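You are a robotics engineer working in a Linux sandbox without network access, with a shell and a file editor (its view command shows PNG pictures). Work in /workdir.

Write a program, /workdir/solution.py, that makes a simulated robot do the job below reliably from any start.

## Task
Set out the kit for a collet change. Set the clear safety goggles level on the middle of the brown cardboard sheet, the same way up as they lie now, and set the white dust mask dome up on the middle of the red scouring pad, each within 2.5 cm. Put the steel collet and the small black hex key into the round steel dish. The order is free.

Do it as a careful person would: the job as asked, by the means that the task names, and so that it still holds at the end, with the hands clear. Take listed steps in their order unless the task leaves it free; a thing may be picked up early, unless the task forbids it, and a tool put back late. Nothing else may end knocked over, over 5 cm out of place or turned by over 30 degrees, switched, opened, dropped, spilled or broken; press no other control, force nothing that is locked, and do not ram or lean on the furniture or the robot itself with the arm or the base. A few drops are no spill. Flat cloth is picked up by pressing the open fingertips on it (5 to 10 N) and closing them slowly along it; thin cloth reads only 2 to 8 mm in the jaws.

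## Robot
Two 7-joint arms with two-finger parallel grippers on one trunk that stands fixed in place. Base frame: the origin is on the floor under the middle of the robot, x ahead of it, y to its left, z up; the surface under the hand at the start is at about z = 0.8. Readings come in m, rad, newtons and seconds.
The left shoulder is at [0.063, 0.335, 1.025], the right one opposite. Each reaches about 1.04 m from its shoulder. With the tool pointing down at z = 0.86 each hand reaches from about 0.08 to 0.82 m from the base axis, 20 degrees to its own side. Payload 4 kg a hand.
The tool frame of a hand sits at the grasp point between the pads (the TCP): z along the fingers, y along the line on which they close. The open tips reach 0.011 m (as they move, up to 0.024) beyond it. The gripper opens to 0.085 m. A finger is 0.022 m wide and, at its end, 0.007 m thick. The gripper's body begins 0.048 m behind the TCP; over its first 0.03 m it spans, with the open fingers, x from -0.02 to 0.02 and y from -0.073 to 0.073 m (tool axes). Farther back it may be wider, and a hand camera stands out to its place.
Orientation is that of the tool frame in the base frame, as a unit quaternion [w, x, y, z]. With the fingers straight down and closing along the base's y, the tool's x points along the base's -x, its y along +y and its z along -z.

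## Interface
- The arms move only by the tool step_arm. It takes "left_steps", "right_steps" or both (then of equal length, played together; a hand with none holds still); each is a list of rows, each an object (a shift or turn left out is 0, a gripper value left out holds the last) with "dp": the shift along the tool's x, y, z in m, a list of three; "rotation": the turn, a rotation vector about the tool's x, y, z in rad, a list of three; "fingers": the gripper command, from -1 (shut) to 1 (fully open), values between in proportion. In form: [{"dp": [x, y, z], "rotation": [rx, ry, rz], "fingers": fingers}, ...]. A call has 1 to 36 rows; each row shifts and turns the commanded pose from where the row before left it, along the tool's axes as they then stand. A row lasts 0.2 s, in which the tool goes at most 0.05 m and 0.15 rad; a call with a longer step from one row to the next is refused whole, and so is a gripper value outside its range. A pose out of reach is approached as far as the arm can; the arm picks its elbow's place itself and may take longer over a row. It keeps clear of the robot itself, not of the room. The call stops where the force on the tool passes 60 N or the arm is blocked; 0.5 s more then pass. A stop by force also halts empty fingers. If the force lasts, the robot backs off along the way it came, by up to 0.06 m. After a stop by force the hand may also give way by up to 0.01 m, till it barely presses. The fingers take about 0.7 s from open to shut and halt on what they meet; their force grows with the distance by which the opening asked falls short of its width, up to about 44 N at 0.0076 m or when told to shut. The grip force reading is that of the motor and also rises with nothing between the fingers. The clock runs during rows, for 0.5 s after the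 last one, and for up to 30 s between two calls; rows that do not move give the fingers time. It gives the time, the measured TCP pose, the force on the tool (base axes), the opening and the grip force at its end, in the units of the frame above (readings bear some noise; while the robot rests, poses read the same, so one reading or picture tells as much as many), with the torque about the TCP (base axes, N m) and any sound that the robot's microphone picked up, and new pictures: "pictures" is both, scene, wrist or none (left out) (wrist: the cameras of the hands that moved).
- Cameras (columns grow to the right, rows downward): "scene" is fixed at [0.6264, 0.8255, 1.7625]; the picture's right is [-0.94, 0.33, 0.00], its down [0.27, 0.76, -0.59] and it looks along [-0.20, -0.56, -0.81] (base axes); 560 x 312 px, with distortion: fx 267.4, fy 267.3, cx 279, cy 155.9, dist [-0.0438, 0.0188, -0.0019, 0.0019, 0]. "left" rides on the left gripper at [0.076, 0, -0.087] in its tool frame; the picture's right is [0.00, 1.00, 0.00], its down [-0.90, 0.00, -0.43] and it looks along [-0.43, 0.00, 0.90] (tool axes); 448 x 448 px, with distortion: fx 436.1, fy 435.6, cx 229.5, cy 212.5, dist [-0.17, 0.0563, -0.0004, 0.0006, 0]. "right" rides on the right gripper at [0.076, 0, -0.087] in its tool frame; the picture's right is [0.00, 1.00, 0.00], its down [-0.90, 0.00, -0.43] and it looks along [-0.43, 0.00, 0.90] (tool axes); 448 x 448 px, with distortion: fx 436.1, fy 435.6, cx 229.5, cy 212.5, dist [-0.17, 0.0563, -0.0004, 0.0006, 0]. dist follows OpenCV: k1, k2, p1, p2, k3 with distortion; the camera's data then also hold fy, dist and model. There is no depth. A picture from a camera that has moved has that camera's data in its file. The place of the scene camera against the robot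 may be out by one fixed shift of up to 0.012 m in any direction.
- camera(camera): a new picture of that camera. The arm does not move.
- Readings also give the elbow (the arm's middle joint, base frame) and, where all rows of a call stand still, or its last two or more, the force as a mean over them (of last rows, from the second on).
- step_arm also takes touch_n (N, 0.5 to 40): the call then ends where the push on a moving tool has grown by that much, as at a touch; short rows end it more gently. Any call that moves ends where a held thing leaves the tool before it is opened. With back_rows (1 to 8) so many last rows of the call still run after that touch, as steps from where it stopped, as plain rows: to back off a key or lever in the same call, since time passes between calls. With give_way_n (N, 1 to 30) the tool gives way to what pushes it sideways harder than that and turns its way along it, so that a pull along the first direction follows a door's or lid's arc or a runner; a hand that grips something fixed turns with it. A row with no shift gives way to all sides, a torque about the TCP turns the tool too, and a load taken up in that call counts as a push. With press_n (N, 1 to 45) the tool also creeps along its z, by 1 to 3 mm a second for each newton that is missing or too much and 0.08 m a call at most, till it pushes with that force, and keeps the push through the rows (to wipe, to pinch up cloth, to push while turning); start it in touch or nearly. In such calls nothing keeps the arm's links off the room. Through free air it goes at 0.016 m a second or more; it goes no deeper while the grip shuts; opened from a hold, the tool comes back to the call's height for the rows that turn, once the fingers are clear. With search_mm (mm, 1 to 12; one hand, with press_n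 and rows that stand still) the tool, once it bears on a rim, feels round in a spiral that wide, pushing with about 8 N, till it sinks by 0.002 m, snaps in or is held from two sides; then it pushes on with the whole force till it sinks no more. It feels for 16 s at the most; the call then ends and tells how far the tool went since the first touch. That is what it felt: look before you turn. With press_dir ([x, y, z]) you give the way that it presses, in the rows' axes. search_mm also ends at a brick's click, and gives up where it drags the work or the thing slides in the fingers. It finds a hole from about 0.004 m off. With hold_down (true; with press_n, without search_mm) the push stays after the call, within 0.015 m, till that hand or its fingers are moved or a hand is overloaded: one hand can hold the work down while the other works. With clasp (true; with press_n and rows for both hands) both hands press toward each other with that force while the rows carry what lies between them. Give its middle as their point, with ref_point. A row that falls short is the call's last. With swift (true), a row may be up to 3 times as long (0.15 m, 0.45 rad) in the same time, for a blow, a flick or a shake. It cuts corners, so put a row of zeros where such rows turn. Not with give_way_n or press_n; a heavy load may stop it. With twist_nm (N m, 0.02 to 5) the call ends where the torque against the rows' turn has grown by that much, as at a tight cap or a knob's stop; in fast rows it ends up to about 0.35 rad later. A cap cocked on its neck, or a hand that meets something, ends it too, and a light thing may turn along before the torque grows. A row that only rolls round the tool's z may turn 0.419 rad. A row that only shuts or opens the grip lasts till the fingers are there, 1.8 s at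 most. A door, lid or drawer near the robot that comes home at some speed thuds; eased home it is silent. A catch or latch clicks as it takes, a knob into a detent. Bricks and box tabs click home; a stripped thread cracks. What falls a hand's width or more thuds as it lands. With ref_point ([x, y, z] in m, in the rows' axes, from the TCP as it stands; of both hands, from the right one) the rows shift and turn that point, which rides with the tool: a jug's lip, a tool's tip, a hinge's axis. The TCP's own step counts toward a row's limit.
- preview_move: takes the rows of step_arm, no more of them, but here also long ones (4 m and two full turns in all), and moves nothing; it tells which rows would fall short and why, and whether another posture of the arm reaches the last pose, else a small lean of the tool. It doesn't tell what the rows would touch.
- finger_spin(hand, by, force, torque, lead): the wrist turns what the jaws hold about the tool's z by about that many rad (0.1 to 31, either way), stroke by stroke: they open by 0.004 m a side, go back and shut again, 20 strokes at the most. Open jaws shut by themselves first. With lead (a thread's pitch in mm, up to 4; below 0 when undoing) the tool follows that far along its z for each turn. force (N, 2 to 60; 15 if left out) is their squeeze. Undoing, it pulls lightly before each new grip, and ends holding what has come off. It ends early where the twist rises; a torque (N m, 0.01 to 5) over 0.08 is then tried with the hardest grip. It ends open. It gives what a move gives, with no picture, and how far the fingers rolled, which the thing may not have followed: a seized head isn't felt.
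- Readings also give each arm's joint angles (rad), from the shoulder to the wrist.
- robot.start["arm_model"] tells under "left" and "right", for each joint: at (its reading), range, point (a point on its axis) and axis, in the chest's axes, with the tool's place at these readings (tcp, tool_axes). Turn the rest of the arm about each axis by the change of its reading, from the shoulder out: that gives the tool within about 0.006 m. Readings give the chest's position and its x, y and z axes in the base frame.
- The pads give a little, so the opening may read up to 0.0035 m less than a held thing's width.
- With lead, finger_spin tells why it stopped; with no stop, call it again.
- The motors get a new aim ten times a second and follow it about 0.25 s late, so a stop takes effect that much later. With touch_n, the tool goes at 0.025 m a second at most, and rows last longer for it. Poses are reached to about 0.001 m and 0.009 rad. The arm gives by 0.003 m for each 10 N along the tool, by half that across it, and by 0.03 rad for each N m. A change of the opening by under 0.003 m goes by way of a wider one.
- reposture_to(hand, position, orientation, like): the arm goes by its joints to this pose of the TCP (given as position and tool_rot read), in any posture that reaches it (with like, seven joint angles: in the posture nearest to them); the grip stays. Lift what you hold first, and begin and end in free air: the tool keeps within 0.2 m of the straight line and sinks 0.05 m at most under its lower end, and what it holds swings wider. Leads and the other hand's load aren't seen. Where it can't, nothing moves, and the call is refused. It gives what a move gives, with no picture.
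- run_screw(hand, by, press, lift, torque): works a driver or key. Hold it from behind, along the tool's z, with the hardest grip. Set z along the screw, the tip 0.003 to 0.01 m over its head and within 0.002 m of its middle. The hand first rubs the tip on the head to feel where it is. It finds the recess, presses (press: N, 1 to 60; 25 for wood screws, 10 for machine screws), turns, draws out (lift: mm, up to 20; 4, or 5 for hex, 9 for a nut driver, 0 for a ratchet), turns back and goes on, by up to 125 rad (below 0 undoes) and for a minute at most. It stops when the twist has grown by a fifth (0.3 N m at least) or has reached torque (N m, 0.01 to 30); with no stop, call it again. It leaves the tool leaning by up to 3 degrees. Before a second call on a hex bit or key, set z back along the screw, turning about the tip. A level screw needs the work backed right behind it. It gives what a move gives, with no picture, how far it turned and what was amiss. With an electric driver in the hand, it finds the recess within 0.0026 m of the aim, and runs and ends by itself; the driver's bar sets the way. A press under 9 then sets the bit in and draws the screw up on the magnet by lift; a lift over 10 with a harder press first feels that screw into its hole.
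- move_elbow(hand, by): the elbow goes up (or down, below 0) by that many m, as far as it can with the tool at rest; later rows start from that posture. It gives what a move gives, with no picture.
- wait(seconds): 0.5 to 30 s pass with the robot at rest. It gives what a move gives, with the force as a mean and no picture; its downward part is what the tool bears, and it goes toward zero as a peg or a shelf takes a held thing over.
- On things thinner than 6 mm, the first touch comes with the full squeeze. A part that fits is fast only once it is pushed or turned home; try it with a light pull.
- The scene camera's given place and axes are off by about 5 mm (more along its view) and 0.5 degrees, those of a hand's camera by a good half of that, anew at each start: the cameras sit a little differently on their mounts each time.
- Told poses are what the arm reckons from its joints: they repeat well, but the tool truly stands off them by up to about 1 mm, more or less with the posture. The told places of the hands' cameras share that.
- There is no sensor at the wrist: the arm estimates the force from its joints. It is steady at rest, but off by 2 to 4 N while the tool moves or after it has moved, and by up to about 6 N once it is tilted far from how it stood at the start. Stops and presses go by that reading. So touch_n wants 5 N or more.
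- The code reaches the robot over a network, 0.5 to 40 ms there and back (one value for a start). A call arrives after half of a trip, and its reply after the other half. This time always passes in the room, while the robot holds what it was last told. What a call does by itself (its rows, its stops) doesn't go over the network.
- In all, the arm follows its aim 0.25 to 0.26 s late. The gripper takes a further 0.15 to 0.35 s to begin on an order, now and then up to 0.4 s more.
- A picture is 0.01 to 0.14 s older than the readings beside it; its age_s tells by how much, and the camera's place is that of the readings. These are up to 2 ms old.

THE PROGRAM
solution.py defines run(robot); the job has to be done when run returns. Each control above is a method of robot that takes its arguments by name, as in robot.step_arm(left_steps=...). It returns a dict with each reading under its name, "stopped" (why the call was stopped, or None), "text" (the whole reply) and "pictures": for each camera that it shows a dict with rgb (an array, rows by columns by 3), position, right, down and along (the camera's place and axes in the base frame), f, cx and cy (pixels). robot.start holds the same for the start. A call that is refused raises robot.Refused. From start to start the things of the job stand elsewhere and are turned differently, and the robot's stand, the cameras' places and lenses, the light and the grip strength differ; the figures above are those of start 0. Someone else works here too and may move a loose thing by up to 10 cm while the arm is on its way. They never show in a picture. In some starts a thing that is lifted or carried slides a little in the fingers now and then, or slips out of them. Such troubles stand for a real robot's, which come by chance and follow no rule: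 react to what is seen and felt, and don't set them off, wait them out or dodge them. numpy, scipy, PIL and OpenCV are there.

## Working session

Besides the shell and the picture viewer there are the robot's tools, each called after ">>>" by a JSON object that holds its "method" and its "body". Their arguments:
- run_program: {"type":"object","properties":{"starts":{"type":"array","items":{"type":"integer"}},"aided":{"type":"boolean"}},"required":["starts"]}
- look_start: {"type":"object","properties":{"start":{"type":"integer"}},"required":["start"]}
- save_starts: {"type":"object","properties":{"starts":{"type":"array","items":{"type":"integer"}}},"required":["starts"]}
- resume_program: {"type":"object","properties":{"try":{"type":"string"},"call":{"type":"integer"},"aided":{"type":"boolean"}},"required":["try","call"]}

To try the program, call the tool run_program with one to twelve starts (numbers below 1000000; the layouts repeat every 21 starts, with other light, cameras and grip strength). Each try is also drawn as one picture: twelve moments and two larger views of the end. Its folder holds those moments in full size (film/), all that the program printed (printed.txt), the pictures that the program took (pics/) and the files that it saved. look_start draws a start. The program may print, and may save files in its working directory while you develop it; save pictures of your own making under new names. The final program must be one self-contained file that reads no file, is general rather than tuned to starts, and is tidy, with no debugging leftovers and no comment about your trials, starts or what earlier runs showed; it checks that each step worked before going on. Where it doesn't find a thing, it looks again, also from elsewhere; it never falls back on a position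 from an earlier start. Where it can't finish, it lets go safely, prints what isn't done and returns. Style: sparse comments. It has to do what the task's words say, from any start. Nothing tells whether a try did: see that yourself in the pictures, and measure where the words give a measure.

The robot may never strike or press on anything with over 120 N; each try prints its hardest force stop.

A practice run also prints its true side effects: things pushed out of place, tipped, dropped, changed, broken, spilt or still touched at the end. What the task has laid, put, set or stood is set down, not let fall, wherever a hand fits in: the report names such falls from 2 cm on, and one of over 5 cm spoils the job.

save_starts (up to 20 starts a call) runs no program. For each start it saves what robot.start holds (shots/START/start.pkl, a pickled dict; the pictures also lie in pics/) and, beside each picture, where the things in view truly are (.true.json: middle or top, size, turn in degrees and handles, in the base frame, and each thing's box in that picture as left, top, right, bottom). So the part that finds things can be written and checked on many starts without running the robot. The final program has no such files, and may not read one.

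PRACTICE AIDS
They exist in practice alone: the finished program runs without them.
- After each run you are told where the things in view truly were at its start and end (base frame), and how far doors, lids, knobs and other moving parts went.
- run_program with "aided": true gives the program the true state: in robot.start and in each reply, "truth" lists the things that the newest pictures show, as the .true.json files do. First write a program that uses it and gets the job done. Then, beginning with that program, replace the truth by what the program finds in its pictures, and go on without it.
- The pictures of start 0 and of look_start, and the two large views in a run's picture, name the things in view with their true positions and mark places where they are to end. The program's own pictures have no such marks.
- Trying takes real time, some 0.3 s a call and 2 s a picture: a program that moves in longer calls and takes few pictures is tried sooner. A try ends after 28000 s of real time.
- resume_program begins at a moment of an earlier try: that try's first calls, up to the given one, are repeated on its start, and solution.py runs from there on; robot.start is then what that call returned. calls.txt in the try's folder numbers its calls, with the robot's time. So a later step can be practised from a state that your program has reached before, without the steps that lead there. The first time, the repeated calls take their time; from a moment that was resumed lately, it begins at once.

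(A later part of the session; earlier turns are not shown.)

```bash
cd /workdir/dev; cat build.sh; wc -l p*.py harness.py; cat p0_head.py p1_vision.py
```

```text
#!/bin/bash
cd /workdir/dev; cat p0_head.py p1_vision.py p2_motion.py p3_job.py > clean.py; cat clean.py "$@" > ../solution.py; python3 -c "import clean" && python3 -m py_compile ../solution.py && wc -l clean.py
  139 p0_head.py
  397 p1_vision.py
  180 p2_motion.py
  541 p3_job.py
   63 harness.py
 1320 total
"""Set out the kit for a collet change: goggles on the cardboard, mask on the pad, key and collet in the dish."""
from collections import namedtuple
from contextlib import suppress
from copy import copy
from functools import lru_cache, partial
from itertools import cycle, product

import cv2
import numpy as np
from scipy.interpolate import CubicSpline
from scipy.spatial.transform import Rotation

BENCH = 0.8
OPEN = 0.085
UP = np.array([0.0, 0.0, 1.0])

# A hand's poses use axes with x ahead and z up while the fingers point down; TOOL maps them to the tool's axes.
TOOL = np.diag([-1.0, 1.0, -1.0])
EYE = np.array([-0.076, 0.0, 0.087])
SIDESTEP = 0.06
POSTURE = [-0.9, 0.45, -1.4, 1.45, 0.45, 1.7, 2.55]

SLABS = {"pad": (0.15, 0.10, 0.009), "sheet": (0.25, 0.23, 0.005), "brush": (0.095, 0.036, 0.034)}
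DISH_FLOOR, DISH_RIM = (0.0395, 0.004), (0.0502, 0.041)
KEY_TIP, KEY_BEND, KEY_HOOK = np.array([[0.05, 0, 0], [-0.05, 0, 0], [-0.05, -0.026, 0]])
COLLET_PROFILE = [(0.012, -0.021), (0.0143, -0.005), (0.0165, 0.012), (0.0135, 0.021)]
MASK_PROFILE = [(0.06, 0.0), (0.054, 0.025), (0.046, 0.043), (0.017, 0.063)]


# ---------------------------------------------------------------- geometry

def heading(degrees):
    angle = np.radians(degrees)
    return np.stack([np.cos(angle), np.sin(angle), np.zeros_like(angle)], -1)


def bearing(vector):
    return np.degrees(np.arctan2(vector[1], vector[0]))


def wrap(degrees):
    return (degrees + 180) % 360 - 180


def above(place, height):
    return np.array([place[0], place[1], BENCH + height])


def apart(a, b):
    return np.hypot(a[0] - b[0], a[1] - b[1])


def lattice(*axes):
    return np.stack(np.meshgrid(*axes, indexing="ij"), -1).reshape(-1, len(axes))


def block(x, y, z, step=0.012):
    return lattice(*(np.linspace(a, b, 2 + int((b - a) / step)) for a, b in (x, y, z)))


def revolve(profile, count=20):
    return np.vstack([radius * heading(np.arange(count) * 360 / count) + z * UP for radius, z in profile])


class Pose:
    """A place with a turn about the vertical, a lean that raises its x axis and a roll about that axis, in degrees."""

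    def __init__(self, at, yaw=0.0, lean=0.0, roll=0.0):
        self.at = np.array(at, float)
        self.yaw, self.lean, self.roll = self.angles = np.array([yaw, lean, roll], float)
        self.axes = Rotation.from_euler("ZYX", [yaw, -lean, roll], degrees=True).as_matrix()

    @classmethod
    def of(cls, at, axes):
        yaw, pitch, roll = Rotation.from_matrix(axes).as_euler("ZYX", degrees=True)
        return cls(at, yaw, -pitch, roll)

    def world(self, points):
        return self.at + np.asarray(points) @ self.axes.T

    def local(self, points):
        return (points - self.at) @ self.axes

    def inverse(self):
        return Pose.of(-self.at @ self.axes, self.axes.T)

    def __matmul__(self, other):
        return Pose.of(self.world(other.at), self.axes @ other.axes)

    def moved(self, shift):
        return Pose(self.at + shift, *self.angles)

    def slid(self, shift):
        return Pose(self.world(shift), *self.angles)

    def with_yaw(self, yaw):
        return Pose(self.at, yaw, self.lean, self.roll)

    def steps_to(self, goal, step, degrees):
        shift, swing = goal.at - self.at, goal.angles - self.angles
        count = int(max(np.linalg.norm(shift) / step, np.abs(swing).sum() / degrees)) + 1
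        return [Pose(self.at + t * shift, *(self.angles + t * swing)) for t in np.arange(1, count + 1) / count]


def tip_reach(opening):
    return np.interp(opening, [0, 0.025, 0.045, 0.065, OPEN], [0.0243, 0.0238, 0.0218, 0.018, 0.011])


def finger_parts(opening):
    inner, tip = opening / 2, -tip_reach(opening)
    parts = [block((-0.011, 0.011), (inner, inner + 0.007), (tip, tip + 0.038)),
             block((-0.008, 0.008), (inner + 0.007, inner + 0.0135), (tip + 0.006, tip + 0.043), 0.009),
             block((-0.018, 0.018), (inner, inner + 0.03), (tip + 0.044, tip + 0.07), 0.02),
             block((-0.02, 0.02), (0, 0.066 + opening / 12), (0.048, 0.09), 0.025)]
    return parts + [part * [1, -1, 1] for part in parts]


@lru_cache
def hand_points(opening):
    wrist = revolve([(0.043, z) for z in np.arange(0.09, 0.24, 0.025)], 12)
    connector = block((0.04, 0.057), (-0.02, 0.02), (0.074, 0.12), 0.025)
    camera = block((-0.1, -0.064), (-0.016, 0.016), (0.076, 0.112), 0.02)
    sensor_bar = block((-0.079, -0.03), (-0.05, 0.05), (0.125, 0.16), 0.04)
    return np.vstack(finger_parts(opening) + [wrist, connector, camera, sensor_bar])


def strap_points(degrees):
    """The goggles' strap, which droops towards its back; x points there from the visor."""
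    radius = CubicSpline(range(-96, 97, 24), [72.6, 84.9, 85.6, 81, 78.4, 81, 85.6, 84.9, 72.6])(degrees)
    height = CubicSpline(range(-96, 97, 48), [39, 19, 9, 19, 39])(degrees)
    return (radius[:, None] * heading(degrees) + height[:, None] * UP) / 1000


SHAPES = {"key": np.vstack([np.linspace(KEY_TIP, KEY_BEND, 26), np.linspace(KEY_BEND, KEY_HOOK, 7)]),
          "collet": revolve(COLLET_PROFILE, 12),
          "mask": revolve(MASK_PROFILE),
          "goggles": revolve([(0.085, 0.0), (0.085, 0.038), (0.085, 0.076), (0.04, 0.0)])}


# ---------------------------------------------------------------- vision

# Round edges: radius, height, brighter side (1 inside, -1 outside, 0 either), weight.
DISH_EDGES = [(DISH_FLOOR[0], 0.003, 1, 0.6), (*DISH_RIM, 0, 0.4)]
COLLET_EDGES = [(0.0135, 0.042, 1, 0.4), (0.0028, 0.042, -1, 0.4), (0.0163, 0.034, 0, 0.2)]
VALVE_EDGES = [(0.016, 0.062, 0, 1.0)]


def log_colour(rgb):
    return np.log(cv2.GaussianBlur(np.float32(rgb), (0, 0), 0.8) + 6)


def colour_cast(pictures):
    colour = np.vstack([log_colour(picture["rgb"])[::4, ::4].reshape(-1, 3) for picture in pictures])
    tint = colour - colour.mean(1, keepdims=True)
    return np.median(tint, 0)


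class View:
    def __init__(self, picture, shift=(0, 0, 0), cast=(0, 0, 0)):
        self.eye = np.asarray(picture["position"], float) + shift
        self.axes = np.array([picture["right"], picture["down"], picture["along"]], float)
        self.focal = np.float32([picture["f"], picture.get("fy", picture["f"])])
        self.centre = np.float32([picture["cx"], picture["cy"]])
        self.scale = self.focal[0] * 0.94 / (self.eye[2] - BENCH)
        self.distortion = np.float32(picture.get("dist", np.zeros(5)))
        colour = log_colour(picture["rgb"]) - np.float32(cast)
        self.light = colour.mean(2)
        self.red = colour[..., 0] - colour[..., 1]
        self.blue = colour[..., 2] - colour[..., 1]
        self.free = np.pad(np.ones_like(self.light[8:-8, 8:-8]), 8)

    def pixels(self, points):
        local = np.float32((points - self.eye) @ self.axes.T)
        x, y = (np.clip(local[..., i] / np.maximum(local[..., 2], 1e-3), -2, 2) for i in (0, 1))
        k1, k2, p1, p2, k3 = self.distortion
        r = x * x + y * y
        gain = 1 + r * (k1 + r * (k2 + r * k3))
        bent = [x * gain + 2 * p1 * x * y + p2 * (r + 2 * x * x), y * gain + 2 * p2 * x * y + p1 * (r + 2 * y * y)]
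        return np.stack(bent, -1) * self.focal + self.centre

    def seen_from(self, pose):
        view = copy(self)
        view.eye, view.axes = pose.local(self.eye), self.axes @ pose.axes
        return view

    def silhouette(self, points):
        hull = cv2.convexHull(self.pixels(points).astype(np.int32))
        return cv2.polylines(cv2.fillConvexPoly(np.zeros_like(self.free), hull, 1), [hull], True, 1, 12)

    def hide(self, points):
        self.free *= 1 - self.silhouette(points)

    def sample(self, image, points):
        """The image's values at a 2-D array of points, and whether each point is in sight."""
        values, seen = [], []
        for start in range(0, len(points), 20000):
            where = self.pixels(points[start:start + 20000])
            values.append(cv2.remap(np.float32(image), where, None, cv2.INTER_LINEAR, borderMode=cv2.BORDER_REPLICATE))
            seen.append(cv2.remap(self.free, where, None, cv2.INTER_NEAREST))
        return np.vstack(values), np.vstack(seen)

    def coloured(self, name):
        red, blue = self.red, self.blue
        return {"red": (red > 0.5) & (blue > -0.4),
                "brown": (red > 0.06) & (red < 0.4) & (blue < -0.09) & (blue > -0.5) & (red - blue > 0.22),
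                "green": (red < -0.45) & (blue < -0.25),
                "blue": (blue - red > 0.33) & (blue > 0.18)}[name]


class Patch:
    """A level grid over an area of the bench, which is given by its lowest and highest corner."""

    def __init__(self, area, step):
        x, y = (np.arange(a, max(b, a + 0.01), step) for a, b in zip(*area))
        self.step = step
        self.grid = lattice(x, y, [BENCH]).reshape(len(x), len(y), 3)

    def at(self, height):
        return self.grid + height * UP

    def colour(self, views, name, height):
        """How much of each cell has the colour, and whether any view shows the cell."""
        samples = np.array([view.sample(view.coloured(name), self.at(height)) for view in views])
        seen = samples[:, 1].sum(0)
        return samples.prod(1).sum(0) / np.maximum(seen, 1), seen > 0

    def offsets(self, reach):
        ticks = np.arange(-int(reach / self.step) - 1, int(reach / self.step) + 2) * self.step
        return lattice(ticks, ticks, [0]).reshape(len(ticks), len(ticks), 3)

    def peak(self, score):
        i, j = np.unravel_index(np.argmax(score[1:-1, 1:-1]), np.subtract(score.shape, 2))
        place = self.grid[i + 1, j + 1].copy()
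        for axis, (a, b, c) in enumerate((score[i:i + 3, j + 1], score[i + 1, j:j + 3])):
            place[axis] += self.step * np.clip((c - a) / (2 * (2 * b - a - c) + 1e-9), -0.5, 0.5)
        return float(score[i + 1, j + 1]), place


def around(place, reach):
    return place[:2] - reach, place[:2] + reach


def correlate(image, kernel):
    return cv2.filter2D(np.float32(image), -1, np.float32(kernel), borderType=cv2.BORDER_CONSTANT)


def best(results):
    return max(results, key=lambda result: result[0], default=(0.0, None))


def widened(area, margin):
    return area[0] - margin, area[1] + margin


def placed(trials, points):
    """The points of a thing for many trial poses, each a row of x, y, z, yaw, lean and roll."""
    axes = Rotation.from_euler("ZYX", trials[:, 3:] * [1, -1, 1], degrees=True).as_matrix()
    return trials[:, None, :3] + np.asarray(points) @ axes.transpose(0, 2, 1)


def turned(spots, step, lean=0):
    yaws = np.arange(0, 360, step)
    return np.c_[np.repeat(spots, len(yaws), 0), np.tile(lattice(yaws, [lean], [0]), (len(spots), 1))]


def evolve(score, trials, spread):
    """The best pose and its score, by varying the best trials less and less."""
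    if not len(trials):
        return 0.0, None
    random = np.random.default_rng(0)
    for scale in (1, 1, 0.7, 0.5, 0.35, 0.25, 0.15, 0.1):
        fittest = trials[np.argsort(score(trials))[-100:]]
        varied = np.repeat(fittest, 2000 // len(fittest), 0)
        trials = np.vstack([fittest, varied + scale * np.array(spread) * random.normal(size=varied.shape)])
    scores = score(trials)
    winner = trials[np.argmax(scores)]
    return float(scores.max()), Pose(winner[:3], *winner[3:])


def evidence(views, images, points, least_seen=0.75):
    """The mean of the views' images over each row of points; rows that are largely out of sight count for less."""
    samples = np.array([view.sample(image, points) for view, image in zip(views, images)])
    return samples.prod(1).sum((0, 2)) / np.maximum(samples[:, 1].sum((0, 2)), least_seen * points.shape[1])


def mounting_error(picture, pose, light):
    """The hand camera's shift on its mount, from where the open fingers show in its pictures."""
    view = View(picture)
    points, outward = [], []
    for side, t in product((-1, 1), np.linspace(0.15, 0.85, 6)):
        inner = 0.04265
        points += [[-0.011, side * (inner + 0.006 * t), -0.011], [-0.011 + 0.022 * t, side * inner, -0.011],
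                   [0.011, side * (inner + 0.0018 * t), -0.011 + 0.033 * t]]
        outward += [[-0.5, 0, -0.7], [0, -side, 0], [0, -side, 0]]
    shift = np.zeros(3)
    for reach, gap in ((0.012, 0.0007), (0.003, 0.0003)):
        shifts = shift + lattice(*[np.linspace(-reach, reach, 25)] * 3)
        outside, inside = (view.sample(light, pose.world(points + s * np.array(outward) - shifts[:, None]))[0]
                           for s in (gap, -gap))
        shift = shifts[np.argmax(np.tanh((outside - inside) / 0.5).mean(1))]
    return shift + [0.0028, 0, 0]


def edge_score(view, patch, edges, level=0.0):
    total = 0
    for radius, height, brighter, weight in edges:
        light, seen = view.sample(view.light, patch.at(level + height))
        gx, gy = np.gradient(cv2.GaussianBlur(light, (0, 0), 0.7))
        scale = cv2.erode(seen, None) / np.sqrt(gx * gx + gy * gy + 0.015 ** 2)
        gx, gy = gx * scale, gy * scale
        x, y, _ = np.moveaxis(patch.offsets(radius + 0.002), -1, 0)
        ring = np.exp(-((np.hypot(x, y) - radius) / 0.0008) ** 2)
        ring, angle = ring / ring.sum(), np.arctan2(y, x)
        if brighter:
            gx, gy = -brighter * gx, -brighter * gy
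        else:
            gx, gy, angle = gx * gx - gy * gy, 2 * gx * gy, 2 * angle
        agreement = correlate(gx, ring * np.cos(angle)) + correlate(gy, ring * np.sin(angle))
        total = total + weight * agreement / np.maximum(correlate(seen, ring), 0.8)
    return total


def find_console(views, area):
    """The place on the bench below the green button, which has the blue one 0.1 m to its right."""
    patch = Patch(area, 0.002)
    green, blue = (cv2.GaussianBlur(patch.colour(views, name, 0.05)[0], (0, 0), 3) for name in ("green", "blue"))
    score, place = patch.peak(np.sqrt(green * np.roll(blue, 50, 1)))
    return score, Pose(place + [0.004, 0, 0])


def find_dish(views, area):
    patch = Patch(widened(area, 0.05), 0.001)
    score, place = best(patch.peak(edge_score(view, patch, DISH_EDGES)) for view in views)
    return score, Pose(place)


def find_mask(views, area, level=0.0):
    patch = Patch(widened(area, 0.04), 0.001)
    disc = np.linalg.norm(patch.offsets(0.042), axis=-1) < 0.042
    results = []
    for view in views:
        light, seen = view.sample(view.light, patch.at(level + 0.043))
        white = np.clip((light - np.percentile(view.light[view.free > 0], 35)) / 0.4, 0, 1) * seen
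        dome = correlate(white, disc / disc.sum()) / np.maximum(correlate(seen, disc / disc.sum()), 0.8)
        results.append(patch.peak(edge_score(view, patch, VALVE_EDGES, level) * dome ** 2))
    score, place = best(results)
    return score, Pose(above(place, level))


def find_collet(views, area, level=0.0):
    patch = Patch(widened(area, 0.015), 0.001)
    score, place = best(patch.peak(edge_score(view, patch, COLLET_EDGES, level)) for view in views)
    return score, Pose(above(place, level + 0.021))


def find_lying_collet(views, area, level=0.0, is_free=None):
    """By strokes along its cone and round its ends and groove, which the edges in the picture have to follow."""
    def skin(x, radius, turn):
        return [x, radius * np.sin(np.radians(turn)), radius * np.cos(np.radians(turn))]

    strokes = [skin(x, radius, turn) for turn in (-90, -35, 35, 90)
               for x, radius in np.linspace((-0.02, 0.012), (0.008, 0.016), 5)]
    strokes += [skin(x, radius, turn) for x, radius in ((-0.0215, 0.012), (0.011, 0.016), (0.015, 0.015), (0.021, 0.012))
                for turn in np.linspace(-70, 70, 5)]
    grains, spots = [], []
    grid = Patch(area, 0.004).at(level + 0.015)
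    for view in views:
        down, right = np.gradient(view.light)
        grain = (right + 1j * down) ** 2
        parts = cv2.GaussianBlur(np.dstack([grain.real, grain.imag, np.abs(grain)]), (0, 0), 1)
        grains.append(parts / (parts[..., 2:] + 0.02 ** 2))
        busy, seen = view.sample(cv2.GaussianBlur(grains[-1][..., 2], (0, 0), 0.008 * view.scale), grid)
        spots.append(grid[busy * seen > 0.55])

    def score(trials):
        total = count = 0
        for view, grain in zip(views, grains):
            rays = view.eye - trials[:, :3]
            facing = np.degrees(np.arctan2((rays * heading(trials[:, 3] - 90)).sum(1), rays[:, 2]))
            points = placed(np.c_[trials[:, :5], facing], strokes).reshape(len(trials), -1, 5, 3)
            angles = 2 * np.angle(np.diff(view.pixels(points) @ [1, 1j])).reshape(len(trials), -1)
            values, seen = view.sample(grain, (points[:, :, 1:] + points[:, :, :-1]).reshape(len(trials), -1, 3) / 2)
            total -= seen * (values[..., 0] * np.cos(angles) + values[..., 1] * np.sin(angles))
            count += seen.mean(1)
        lengthwise, crosswise = total.reshape(len(trials), 2, -1).mean(2).T.clip(0)
        return np.sqrt(lengthwise * crosswise) / np.maximum(count, 0.8)

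    spots = np.unique(np.vstack(spots), axis=0)
    fit, axis = evolve(score, turned(spots[is_free(spots)] if is_free else spots, 20, 8), (0.002, 0.002, 0, 6, 0, 0))
    return fit, axis and axis @ Pose((0, 0, 0), 0, -90)


def find_slab(views, area, name, cover=None):
    """A coloured rectangle; what the points of its cover, the mask or the goggles, hide doesn't count against it."""
    length, width, height = SLABS[name]
    reach = np.hypot(length, width) / 2 + 0.015
    patch = Patch(widened(area, reach), 0.003)
    share, seen = patch.colour(views, "red" if name == "pad" else "brown", height)
    hidden = np.zeros_like(share)
    if cover is not None:
        shadows = [view.sample(view.silhouette(cover), patch.at(height))[0] for view in views]
        hidden = (1 - share) * cv2.dilate(np.max(shadows, 0), None, iterations=2)
    results = []
    for yaw in range(0, 180, 2):
        beyond = (np.abs(Pose((0, 0, 0), yaw).local(patch.offsets(reach))) - [length / 2, width / 2, 1]).max(-1)
        inside = np.clip(0.5 - beyond / patch.step, 0, 1)
        border = (beyond < 0.012) * (1 - inside)
        inside, border = inside / inside.sum(), border / border.sum()
        score = correlate(seen * (2 * share - 1 + hidden), inside) / np.maximum(1 - correlate(hidden, inside), 0.2)
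        results.append((*patch.peak(cv2.GaussianBlur(score - correlate(share, border), (0, 0), 0.7)), yaw))
    score, place, yaw = best(results)
    return score, Pose(place, yaw)


def find_goggles(views, area, level=0.0):
    """By the blue strap and its ends."""
    blues = [np.float32(view.coloured("blue")) for view in views]
    wide = [cv2.dilate(blue, None, iterations=int(0.005 * view.scale)) for view, blue in zip(views, blues)]
    sharp = [np.sqrt(cv2.GaussianBlur(blue, (0, 0), 0.0015 * view.scale)) for view, blue in zip(views, blues)]
    strap, beyond = strap_points(np.linspace(-88, 88, 45)), strap_points(np.array([-96, -93, 93, 96]))
    grid = Patch(widened(area, 0.08), 0.004).at(level + 0.009)
    trials = turned(grid[np.any([np.prod(view.sample(blue, grid), 0) for view, blue in zip(views, wide)], 0)], 6)
    if not len(trials):
        return 0.0, None
    trials[:, :3] = placed(trials, -strap_points(np.zeros(1)))[:, 0]
    trials = trials[np.argsort(evidence(views, wide, placed(trials, strap[::4]), 0.5))[-500:]]

    def score(trials):
        return evidence(views, sharp, placed(trials, strap), 0.5) - 0.1 * evidence(views, sharp, placed(trials, beyond))

    return evolve(score, trials, (0.002, 0.002, 0, 2, 0, 0))


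def follow_goggles(view, goggles):
    offsets = lattice(*[np.linspace(-0.006, 0.006, 7)] * 2, [0])
    strap = goggles.world(strap_points(np.linspace(-80, 80, 41)))
    return evidence([view], [view.coloured("blue")], strap + offsets[:, None], 0.4).max() ** 4, goggles


def thin_dark(view, scale):
    disc = cv2.getStructuringElement(cv2.MORPH_ELLIPSE, (2 * int(0.005 * scale) + 3,) * 2)
    grey = (view.blue - view.red < 0.33) & (view.red < 0.45)
    depth = cv2.morphologyEx(view.light, cv2.MORPH_BLACKHAT, disc) * grey
    return cv2.GaussianBlur(np.clip((depth - 0.17) / 0.55, 0, 1), (0, 0), 0.0008 * scale)


def shaft_score(views, darks, trials, half=0.048, beyond=(0.0535, 0.058, 0.066)):
    least_seen = np.where(trials[:, 4], 1.7, 0.8)
    inside = evidence(views, darks, placed(trials, lattice(np.linspace(-half, half, 12), [0], [0])), least_seen)
    clears = [1 - dark for dark in darks]
    ends = [evidence(views, clears, placed(trials, side * lattice(beyond, [0], [0]))) for side in (-1, 1)]
    return inside - 0.25 * (2 - sum(ends))


def find_hook(views, darks, shafts):
    """How clearly the short arm shows at the near end of one of the shafts, and the key's pose by it."""
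    trials = np.array([[*shaft.at, shaft.yaw, shaft.lean, roll] for shaft, roll in product(shafts, range(-90, 270, 3))])

    def along(distances, offsets=(0,)):
        return np.max([evidence(views, darks, placed(trials, KEY_BEND - lattice([x], distances, [0]))) for x in offsets], 0)

    crossing = np.minimum(*(along(distances, np.linspace(-0.006, 0.006, 5)) for distances in ([0.034, 0.039], [-0.009, -0.014])))
    scores = along([0.009, 0.013, 0.017, 0.021, 0.0245]) - 0.4 * along([0.029, 0.034]) - 0.8 * crossing
    scores -= 0.15 * np.abs(np.sin(np.radians(trials[:, 5])))
    winner = trials[np.argmax(scores)]
    return scores.max(), Pose(winner[:3], *winner[3:])


def find_key(views, area, level=0.0):
    """Flat or propped up; a short arm that doesn't show hangs over the bench's near edge."""
    darks = [thin_dark(view, view.scale) for view in views]
    grid = Patch(area, 0.002).at(level + 0.002)
    spots = grid[np.prod(views[0].sample(darks[0], grid), 0) > 0.6]
    if not len(spots):
        return 0.0, None
    flat = turned(spots[::1 + len(spots) // 1500], 3)
    flat = flat[np.abs(wrap(flat[:, 3])) <= 90]
    flat = flat[np.argsort(shaft_score(views[:1], darks, flat, 0.03, (0.068, 0.08)))[-600:]]

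    raised = np.repeat(flat, 30, 0)
    heights, slopes = np.random.default_rng(0).uniform((0, -0.8), (0.06, 0.8), (len(raised), 2)).T
    rays = views[0].eye - raised[:, :3]
    rays /= rays[:, 2:]
    x, y, z = (heading(raised[:, 3]) + slopes[:, None] * rays).T
    raised[:, :3] += heights[:, None] * rays
    raised[:, 3:5] = np.degrees([np.arctan2(y, x), np.arctan2(z, np.hypot(x, y))]).T

    def score(trials):
        lowest = trials[:, 2] - 0.05 * np.abs(np.sin(np.radians(trials[:, 4])))
        astray = (np.abs(lowest - BENCH - 0.022) > 0.026) | (box_distance(trials[:, :2], *area) > 0)
        return shaft_score(views, darks, trials) - astray - 0.003 * np.maximum(np.abs(trials[:, 4]) - 30, 0)

    fit, shaft = evolve(score, flat, (0.002, 0.002, 0, 1.5, 0, 0))
    propped_fit, propped = evolve(score, raised, (0.002, 0.002, 0.003, 2, 4, 0))
    if level == DISH_FLOOR[1] or propped_fit > fit + 0.06:
        fit, shaft = propped_fit, propped
    if shaft.world([KEY_TIP, KEY_BEND])[:, 2].max() < BENCH + level + 0.012:
        shaft = Pose(above(shaft.at, level + 0.002), shaft.yaw)
    shafts = sorted([shaft, Pose(shaft.at, shaft.yaw + 180, -shaft.lean)], key=lambda pose: abs(wrap(pose.yaw)))
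    hook, key = find_hook(views, darks, shafts)
    if hook < 0.45:
        return 0.9 * fit, Pose(shaft.at, shafts[0].yaw, shafts[0].lean, 90)
    return fit, key if shaft.lean else Pose(key.at, key.yaw, 0, 180 * (key.roll > 90))


def follow_key(view, key):
    darks = [thin_dark(view, view.focal[0] / np.linalg.norm(key.at - view.eye))]
    offsets = np.linspace(-0.006, 0.006, 25)[:, None] * heading(key.yaw + 90)
    scores = evidence([view], darks, key.world(SHAPES["key"][1:24]) + offsets[:, None], 0.35)
    return scores.max(), key.moved(offsets[scores > scores.max() - 0.1].mean(0))


def find_held_key(view, hand, hold):
    """Where the key sits in the hand, by its short arm; it can slide and pivot between the pads."""
    if not -0.072 < hold.world(KEY_BEND)[0] < 0.06:
        return 0.0, hold
    views, darks = [view.seen_from(hand)], [thin_dark(view, view.focal[0] / 0.11)]
    marks = [(0.7, [(0, -0.01, 0), (0, -0.017, 0), (0, -0.0245, 0)]), (0.3, [(0.01, 0, 0), (0.02, 0, 0)]),
             (-0.5, [(0, -0.0275, 0), (0, -0.032, 0)]), (-0.5, [(0, 0.007, 0), (0, 0.012, 0)]),
             (-0.1, [(-0.0035, -0.017, 0), (0.0035, -0.017, 0)])]

    def depth(trials):
        return trials[:, 2] - trials[:, 0] * np.tan(np.radians(trials[:, 4])) * np.cos(np.radians(trials[:, 3]))

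    before = np.array([[*hold.at, *hold.angles]])

    def score(trials):
        fit = sum(weight * evidence(views, darks, placed(trials, KEY_BEND + points)) for weight, points in marks)
        return fit - np.abs(trials - before) @ [1, 0, 0, 0.01, 0.002, 0.002] - 30 * np.abs(depth(trials) - depth(before))

    trials = before + lattice(np.arange(-0.016, 0.017, 0.002), [0], [0], [0], range(-20, 21, 5), range(-180, 180, 15))
    fit, found = evolve(score, trials, (0.001, 0.001, 0.0005, 0.5, 3, 4))
    hangs_down = abs(found.axes[1, 1]) < 0.45
    return fit, Pose(hold.at, hold.yaw, hold.lean, 90) if hangs_down else found
```

```bash
cd /workdir/dev; cat p2_motion.py; cat harness.py
```

```text
# ---------------------------------------------------------------- clearance

# Boxes from the place below the green button: console, buttons, switches, emergency stop, guard post, guard, machine.
FIXTURES = [((0.008, -0.292, -0.2), (0.1, 0.038, 0.197)),
            ((-0.008, -0.115, 0.035), (0.02, 0.015, 0.065)),
            ((-0.025, -0.265, 0.037), (0.02, -0.152, 0.068)),
            ((-0.031, -0.236, 0.114), (0.02, -0.194, 0.156)),
            ((-0.012, 0.23, -0.2), (0.04, 0.272, 0.155)),
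            ((0.03, 0.12, -0.2), (0.3, 0.272, 0.155)),
            ((0.035, 0.27, -0.2), (0.3, 0.55, 0.1))]
DRUMS = {"collet": [(0.0145, -0.021, -0.003), (0.0165, -0.003, 0.021)],
         "mask": [(0.06, -0.01, 0.035), (0.046, 0, 0.056), (0.018, 0, 0.063)],
         "goggles": [(0.088, -0.01, 0.077)],
         "hollow": [(DISH_FLOOR[0], -0.01, DISH_RIM[1])]}


def box_distance(points, low, high):
    beyond = np.maximum(low - points, points - high)
    return np.linalg.norm(np.maximum(beyond, 0), axis=-1) + np.minimum(beyond.max(-1), 0)


def segment_distance(points, a, b):
    span = np.subtract(b, a)
    t = np.clip((points - a) @ span / (span @ span), 0, 1)
    return np.linalg.norm(points - a - t[..., None] * span, axis=-1)


def distance_to(name, pose, points):
    local = pose.local(points)
    section = np.stack([np.hypot(local[..., 0], local[..., 1]), local[..., 2]], -1)
    if name == "console":
        return np.min([box_distance(local, *box) for box in FIXTURES], 0)
    if name in SLABS:
        length, width, height = SLABS[name]
        return box_distance(local, (-length / 2, -width / 2, -0.1), (length / 2, width / 2, height))
    if name == "dish":
        return segment_distance(section, DISH_FLOOR, DISH_RIM) - 0.0015
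    if name == "key":
        return np.minimum(*(segment_distance(local, KEY_BEND, end) for end in (KEY_TIP, KEY_HOOK))) - 0.0025
    return np.min([box_distance(section, (-1, bottom), (radius, top)) for radius, bottom, top in DRUMS[name]], 0)


def clearance(things, points):
    return np.min([distance_to(name, pose, points) for name, pose in things.items()], 0)


def room(things, points, snug=()):
    """The clearance of point sets as a share of the wanted margin: 1 is ample, 0 touches."""
    share = np.ones(points.shape[:-2])
    flat = points.reshape(-1, 3)
    low, high = flat.min(0), flat.max(0)
    for name, pose in things.items():
        if name == "console" or box_distance(pose.at, low, high) < 0.19:
            margin = 0.022 if name == "console" else 0.005 if name in snug else 0.012
            share = np.minimum(share, distance_to(name, pose, points).min(-1) / margin)
    return share


# ---------------------------------------------------------------- hands

class Setback(Exception):
    """A step didn't work; the job has to look again before it goes on."""


class Hand:
    def __init__(self, robot, side):
        self.robot, self.side = robot, side
        self.sign = 1 if side == "left" else -1
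        self.shoulder = np.array([0.063, 0.335 * self.sign, 1.025])
        self.range = self.shoulder[:2] - (0, 0.55), self.shoulder[:2] + (0.8, 0.55)
        self.read(robot.start)
        self.load = np.empty((0, 3))
        self.pictures = [robot.start["pictures"][side]]
        self.shift, self.cast = np.zeros(3), np.zeros(3)

    def read(self, reply):
        w, *xyz = reply[f"{self.side}_tool_rot"]
        pose = Pose.of(reply[f"{self.side}_position"], Rotation.from_quat([*xyz, w]).as_matrix() @ TOOL)
        wrist = np.degrees(2.8 - reply[f"{self.side}_joint angles"][6])
        self.pose = pose.with_yaw(pose.yaw + self.sign * 360 * round((wrist - self.winding(pose)) / 360))
        self.opening = reply[f"{self.side}_grip_width"]
        self.squeeze = reply[f"{self.side}_grasp_force"]

    def winding(self, pose):
        """Degrees that the wrist is turned from its stop, which lies where the camera faces away from the shoulder."""
        return self.sign * (pose.yaw - bearing(pose.at - self.shoulder))

    def unwound(self, pose):
        return pose.with_yaw(pose.yaw - self.sign * 360 * np.floor((self.winding(pose) + 28) / 360))

    def overhead(self, place, lean=0, swing=0):
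        pose = Pose(place, 0, lean)
        return pose.with_yaw(self.sign * (max(0, -5 - self.winding(pose)) + swing))

    def strain(self, pose):
        winding = self.winding(pose)
        stretch = np.linalg.norm(pose.world((0, 0, 0.31)) - self.shoulder)
        return (max(0, 10 - winding, winding - 300) / 300 + abs(pose.yaw - self.pose.yaw) / 2500
                + 10 * max(0, stretch - 0.7) + max(0, abs(pose.lean) + abs(pose.roll) / 2 - 40) / 8)

    def body(self):
        return np.vstack([hand_points(round(self.opening, 3)), self.load])

    def load_height(self, pose):
        return pose.world(self.load)[:, 2].min() - BENCH if len(self.load) else 0.0

    def rows(self, path):
        rows = []
        for a, b in zip([self.pose] + path, path):
            swing = Rotation.from_matrix(a.axes.T @ b.axes).as_rotvec()
            rows.append({"dp": (TOOL @ a.local(b.at)).tolist(), "rotation": (TOOL @ swing).tolist()})
        return rows

    def send(self, rows, **options):
        reply = self.robot.step_arm(**{f"{self.side}_steps": rows}, **options)
        self.read(reply)
        return reply["stopped"]

    def path(self, goals, step, degrees):
        return [pose for a, b in zip([self.pose, *goals], goals) for pose in a.steps_to(b, step, degrees)]

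    def reaches(self, *goals):
        rows = self.rows(self.path(goals, 0.15, 40))
        return "fall short" not in self.robot.preview_move(**{f"{self.side}_steps": rows})["text"]

    def move(self, *goals, step=0.045):
        rows = self.rows(self.path(goals, step, 8.3))
        for start in range(0, len(rows), 36):
            stopped = self.send(rows[start:start + 36])
            if stopped:
                raise Setback(f"the {self.side} hand {stopped}")
        if np.linalg.norm(self.pose.at - goals[-1].at) > 0.008 or np.abs(self.pose.angles - goals[-1].angles).max() > 4:
            raise Setback(f"the {self.side} hand fell short")

    def feel(self, goal):
        """Go slowly to the goal or to the first touch; gives the distance that was left."""
        self.send(self.rows(self.path([goal], 0.004, 3))[:36], touch_n=6)
        return np.linalg.norm(self.pose.at - goal.at)

    def stroke(self, shift):
        rows = self.rows([self.pose] * 3 + self.path([self.pose.moved(shift)], 0.003, 3))
        self.send(rows, press_n=8, press_dir=(TOOL @ -self.pose.axes[2]).tolist())

    def go_home(self):
        """Rise, then take the elbow-out posture that the planning counts on."""
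        self.send(self.rows(self.path([self.pose.moved((1.15 - self.pose.at[2]) * UP)], 0.035, 8)))
        home = Pose((0.4, 0.33 * self.sign, 1.15))
        *xyz, w = Rotation.from_matrix(home.axes @ TOOL).as_quat().tolist()
        self.read(self.robot.reposture_to(hand=self.side, position=home.at.tolist(), orientation=[w, *xyz],
                                          like=POSTURE))

    def grip(self, opening):
        self.send([{"fingers": float(np.clip(2 * opening / OPEN - 1, -1, 1))}])

    def settle(self):
        self.read(self.robot.wait(seconds=1))

    def withdraw(self, opening):
        if opening > self.opening:
            self.grip(opening)
        self.move(self.pose.slid(0.055 * UP), step=0.012)
        self.grip(OPEN)

    def look_twice(self, sidestep):
        first = self.look()
        self.move(self.pose.moved(sidestep))
        return [first, self.look()]

    def look(self):
        picture = self.robot.camera(camera=self.side)["pictures"][self.side]
        if len(self.pictures) < 5 and self.opening > OPEN - 0.0005:
            self.pictures.append(picture)
            self.cast = colour_cast(self.pictures)
            self.shift = mounting_error(picture, self.pose, np.mean([View(p).light for p in self.pictures], 0))
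        view = View(picture, self.pose.axes @ self.shift, self.cast)
        for part in finger_parts(self.opening):
            view.hide(self.pose.world(part))
        return view




# ================= practice harness
import pickle as _pk, time as _tm, traceback as _tb, inspect as _in
_N={'mask':'dust mask','key':'four millimetre hex key','collet':'steel collet','goggles':'safety goggles','dish':'weighing dish','pad':'scouring pad','sheet':'cardboard sheet','brush':'nail brush','console':'green start button'}
_LOG=[]; _T={}; _S=[]; _print=print
def _log(*a): _LOG.append(' '.join(str(x) for x in a))
def print(*a): _log('!!',*a); _print(f'[{_P.n}]',*[str(x)[:150] for x in a])
def _where(): return '>'.join(f.function for f in _in.stack(0)[::-1] if not f.function.startswith(('_','<')) and f.function not in('run','f','main','send','move'))[-48:]
class _P:
    n=0
    def __init__(s,r): s.r=r; s.start=r.start; s.Refused=r.Refused; s.last=r.start; s.note(r.start)
    def note(s,o):
        for t in o.get('truth') or []:
            old=_T.get(t['name']); _T[t['name']]=t
            if old and 'size' in t and t['name'] in _N.values() and (np.linalg.norm(np.subtract(old['centre'],t['centre']))>0.0025 or abs(old['tilt']-t['tilt'])>3):
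                _log('      TRUE',t['name'],old['centre'],'->',t['centre'],'yaw',t['yaw'],'tilt',t['tilt'],t['foot_top_z'])
    def __getattr__(s,name):
        def f(**k):
            o=getattr(s.r,name)(**k); _P.n+=1
            if name=='preview_move':
                if 'short' in o['text']: _log(_P.n,'preview',o['text'][:120])
            elif name=='camera': s.pic=o['pictures'][k['camera']]; _log(_P.n,'pic#%d'%len(_S),_where())
            else:
                s.last=o; h=k.get('hand') or ('left' if 'left_steps' in k else 'right'); w,*v=o[h+'_tool_rot']
                p=Pose.of(o[h+'_position'],Rotation.from_quat([*v,w]).as_matrix()@TOOL)
                _log(_P.n,'t%.0f'%o['clock'],h[0],_where(),len(k.get(h+'_steps',[])),p.at.round(4),p.angles.round(0),'w',o[h+'_grip_width'],o[h+'_grasp_force'],'F',o[h+'_ft_force'],'q3,7',o[h+'_joint angles'][2],o[h+'_joint angles'][6],(o['stopped'] or '')[:130],[l for l in o['text'].split('\n') if 'sound' in l or 'heard' in l] or '')
            s.note(o); return o
        return f
_look=Hand.look
def _l(s):
    v=_look(s); _S.append(dict(pic=s.robot.pic,side=s.side,pose=(s.pose.at,*s.pose.angles),opening=s.opening,load=s.load,shift=s.shift,cast=s.cast,truth=dict(_T),where=_where(),call=_P.n)); return v
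Hand.look=_l
def _err(name,pose):
    t=_T.get(_N[name])
    if not t or pose is None: return ''
    c=np.array(t['centre']); p=pose.at
    if name=='key': p=pose.world((-0.001,-0.0118,0))
    if name=='mask': c=c-0.0035*heading(t['yaw']+90)
    dy={'key':0,'goggles':90}.get(name)
    return 'ERR %s %s'%(((p-c)[:3 if name=='key' else 2]*1000).round(1),'' if dy is None else round(wrap(pose.yaw-t['yaw']-dy),1))
def _wrapf(fn,name):
    g=globals()[fn]
    def _f(*a,**k):
        r=g(*a,**k); n=name or a[2]
        q=a[1]@r[1] if 'held' in fn else r[1]
        _log('   ',fn,n,'%.2f'%r[0],r[1] and (r[1].at.round(3),r[1].angles.round(0)),_err(n,q),(a[2].at.round(3),a[2].angles.round(0)) if 'held' in fn else ''); return r
    globals()[fn]=_f
for _fn in [k for k in globals() if k.startswith(('find_','follow_')) and k!='find_hook']: _wrapf(_fn,None if _fn=='find_slab' else _fn.split('_')[-1])
for _k in FINDERS: FINDERS[_k]=globals()['find_'+_k]
_ch=Job.choose
def _c(s,hand,options,*a):
    r=_ch(s,hand,options,*a); _log('    choose',a[0][-22:],'cost %.2f'%[o[0] for o in options if o[1] is r[0]][0],r[0][-1].at.round(3),r[0][-1].angles.round(0)); return r
Job.choose=_c
_run=run
def run(robot):
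    t=_tm.process_time(); p=_P(robot)
    try:
        if '_before' in globals(): _before(p)
        _run(p)
    except Exception: _log(_tb.format_exc()); _print(_tb.format_exc()[-900:])
    _print('cpu %.0f pics %d'%(_tm.process_time()-t,len(_S)))
    open('log.txt','w').write('\n'.join(_LOG).replace('array','')+'\n'); _pk.dump(_S,open('shots.pkl','wb'))
```

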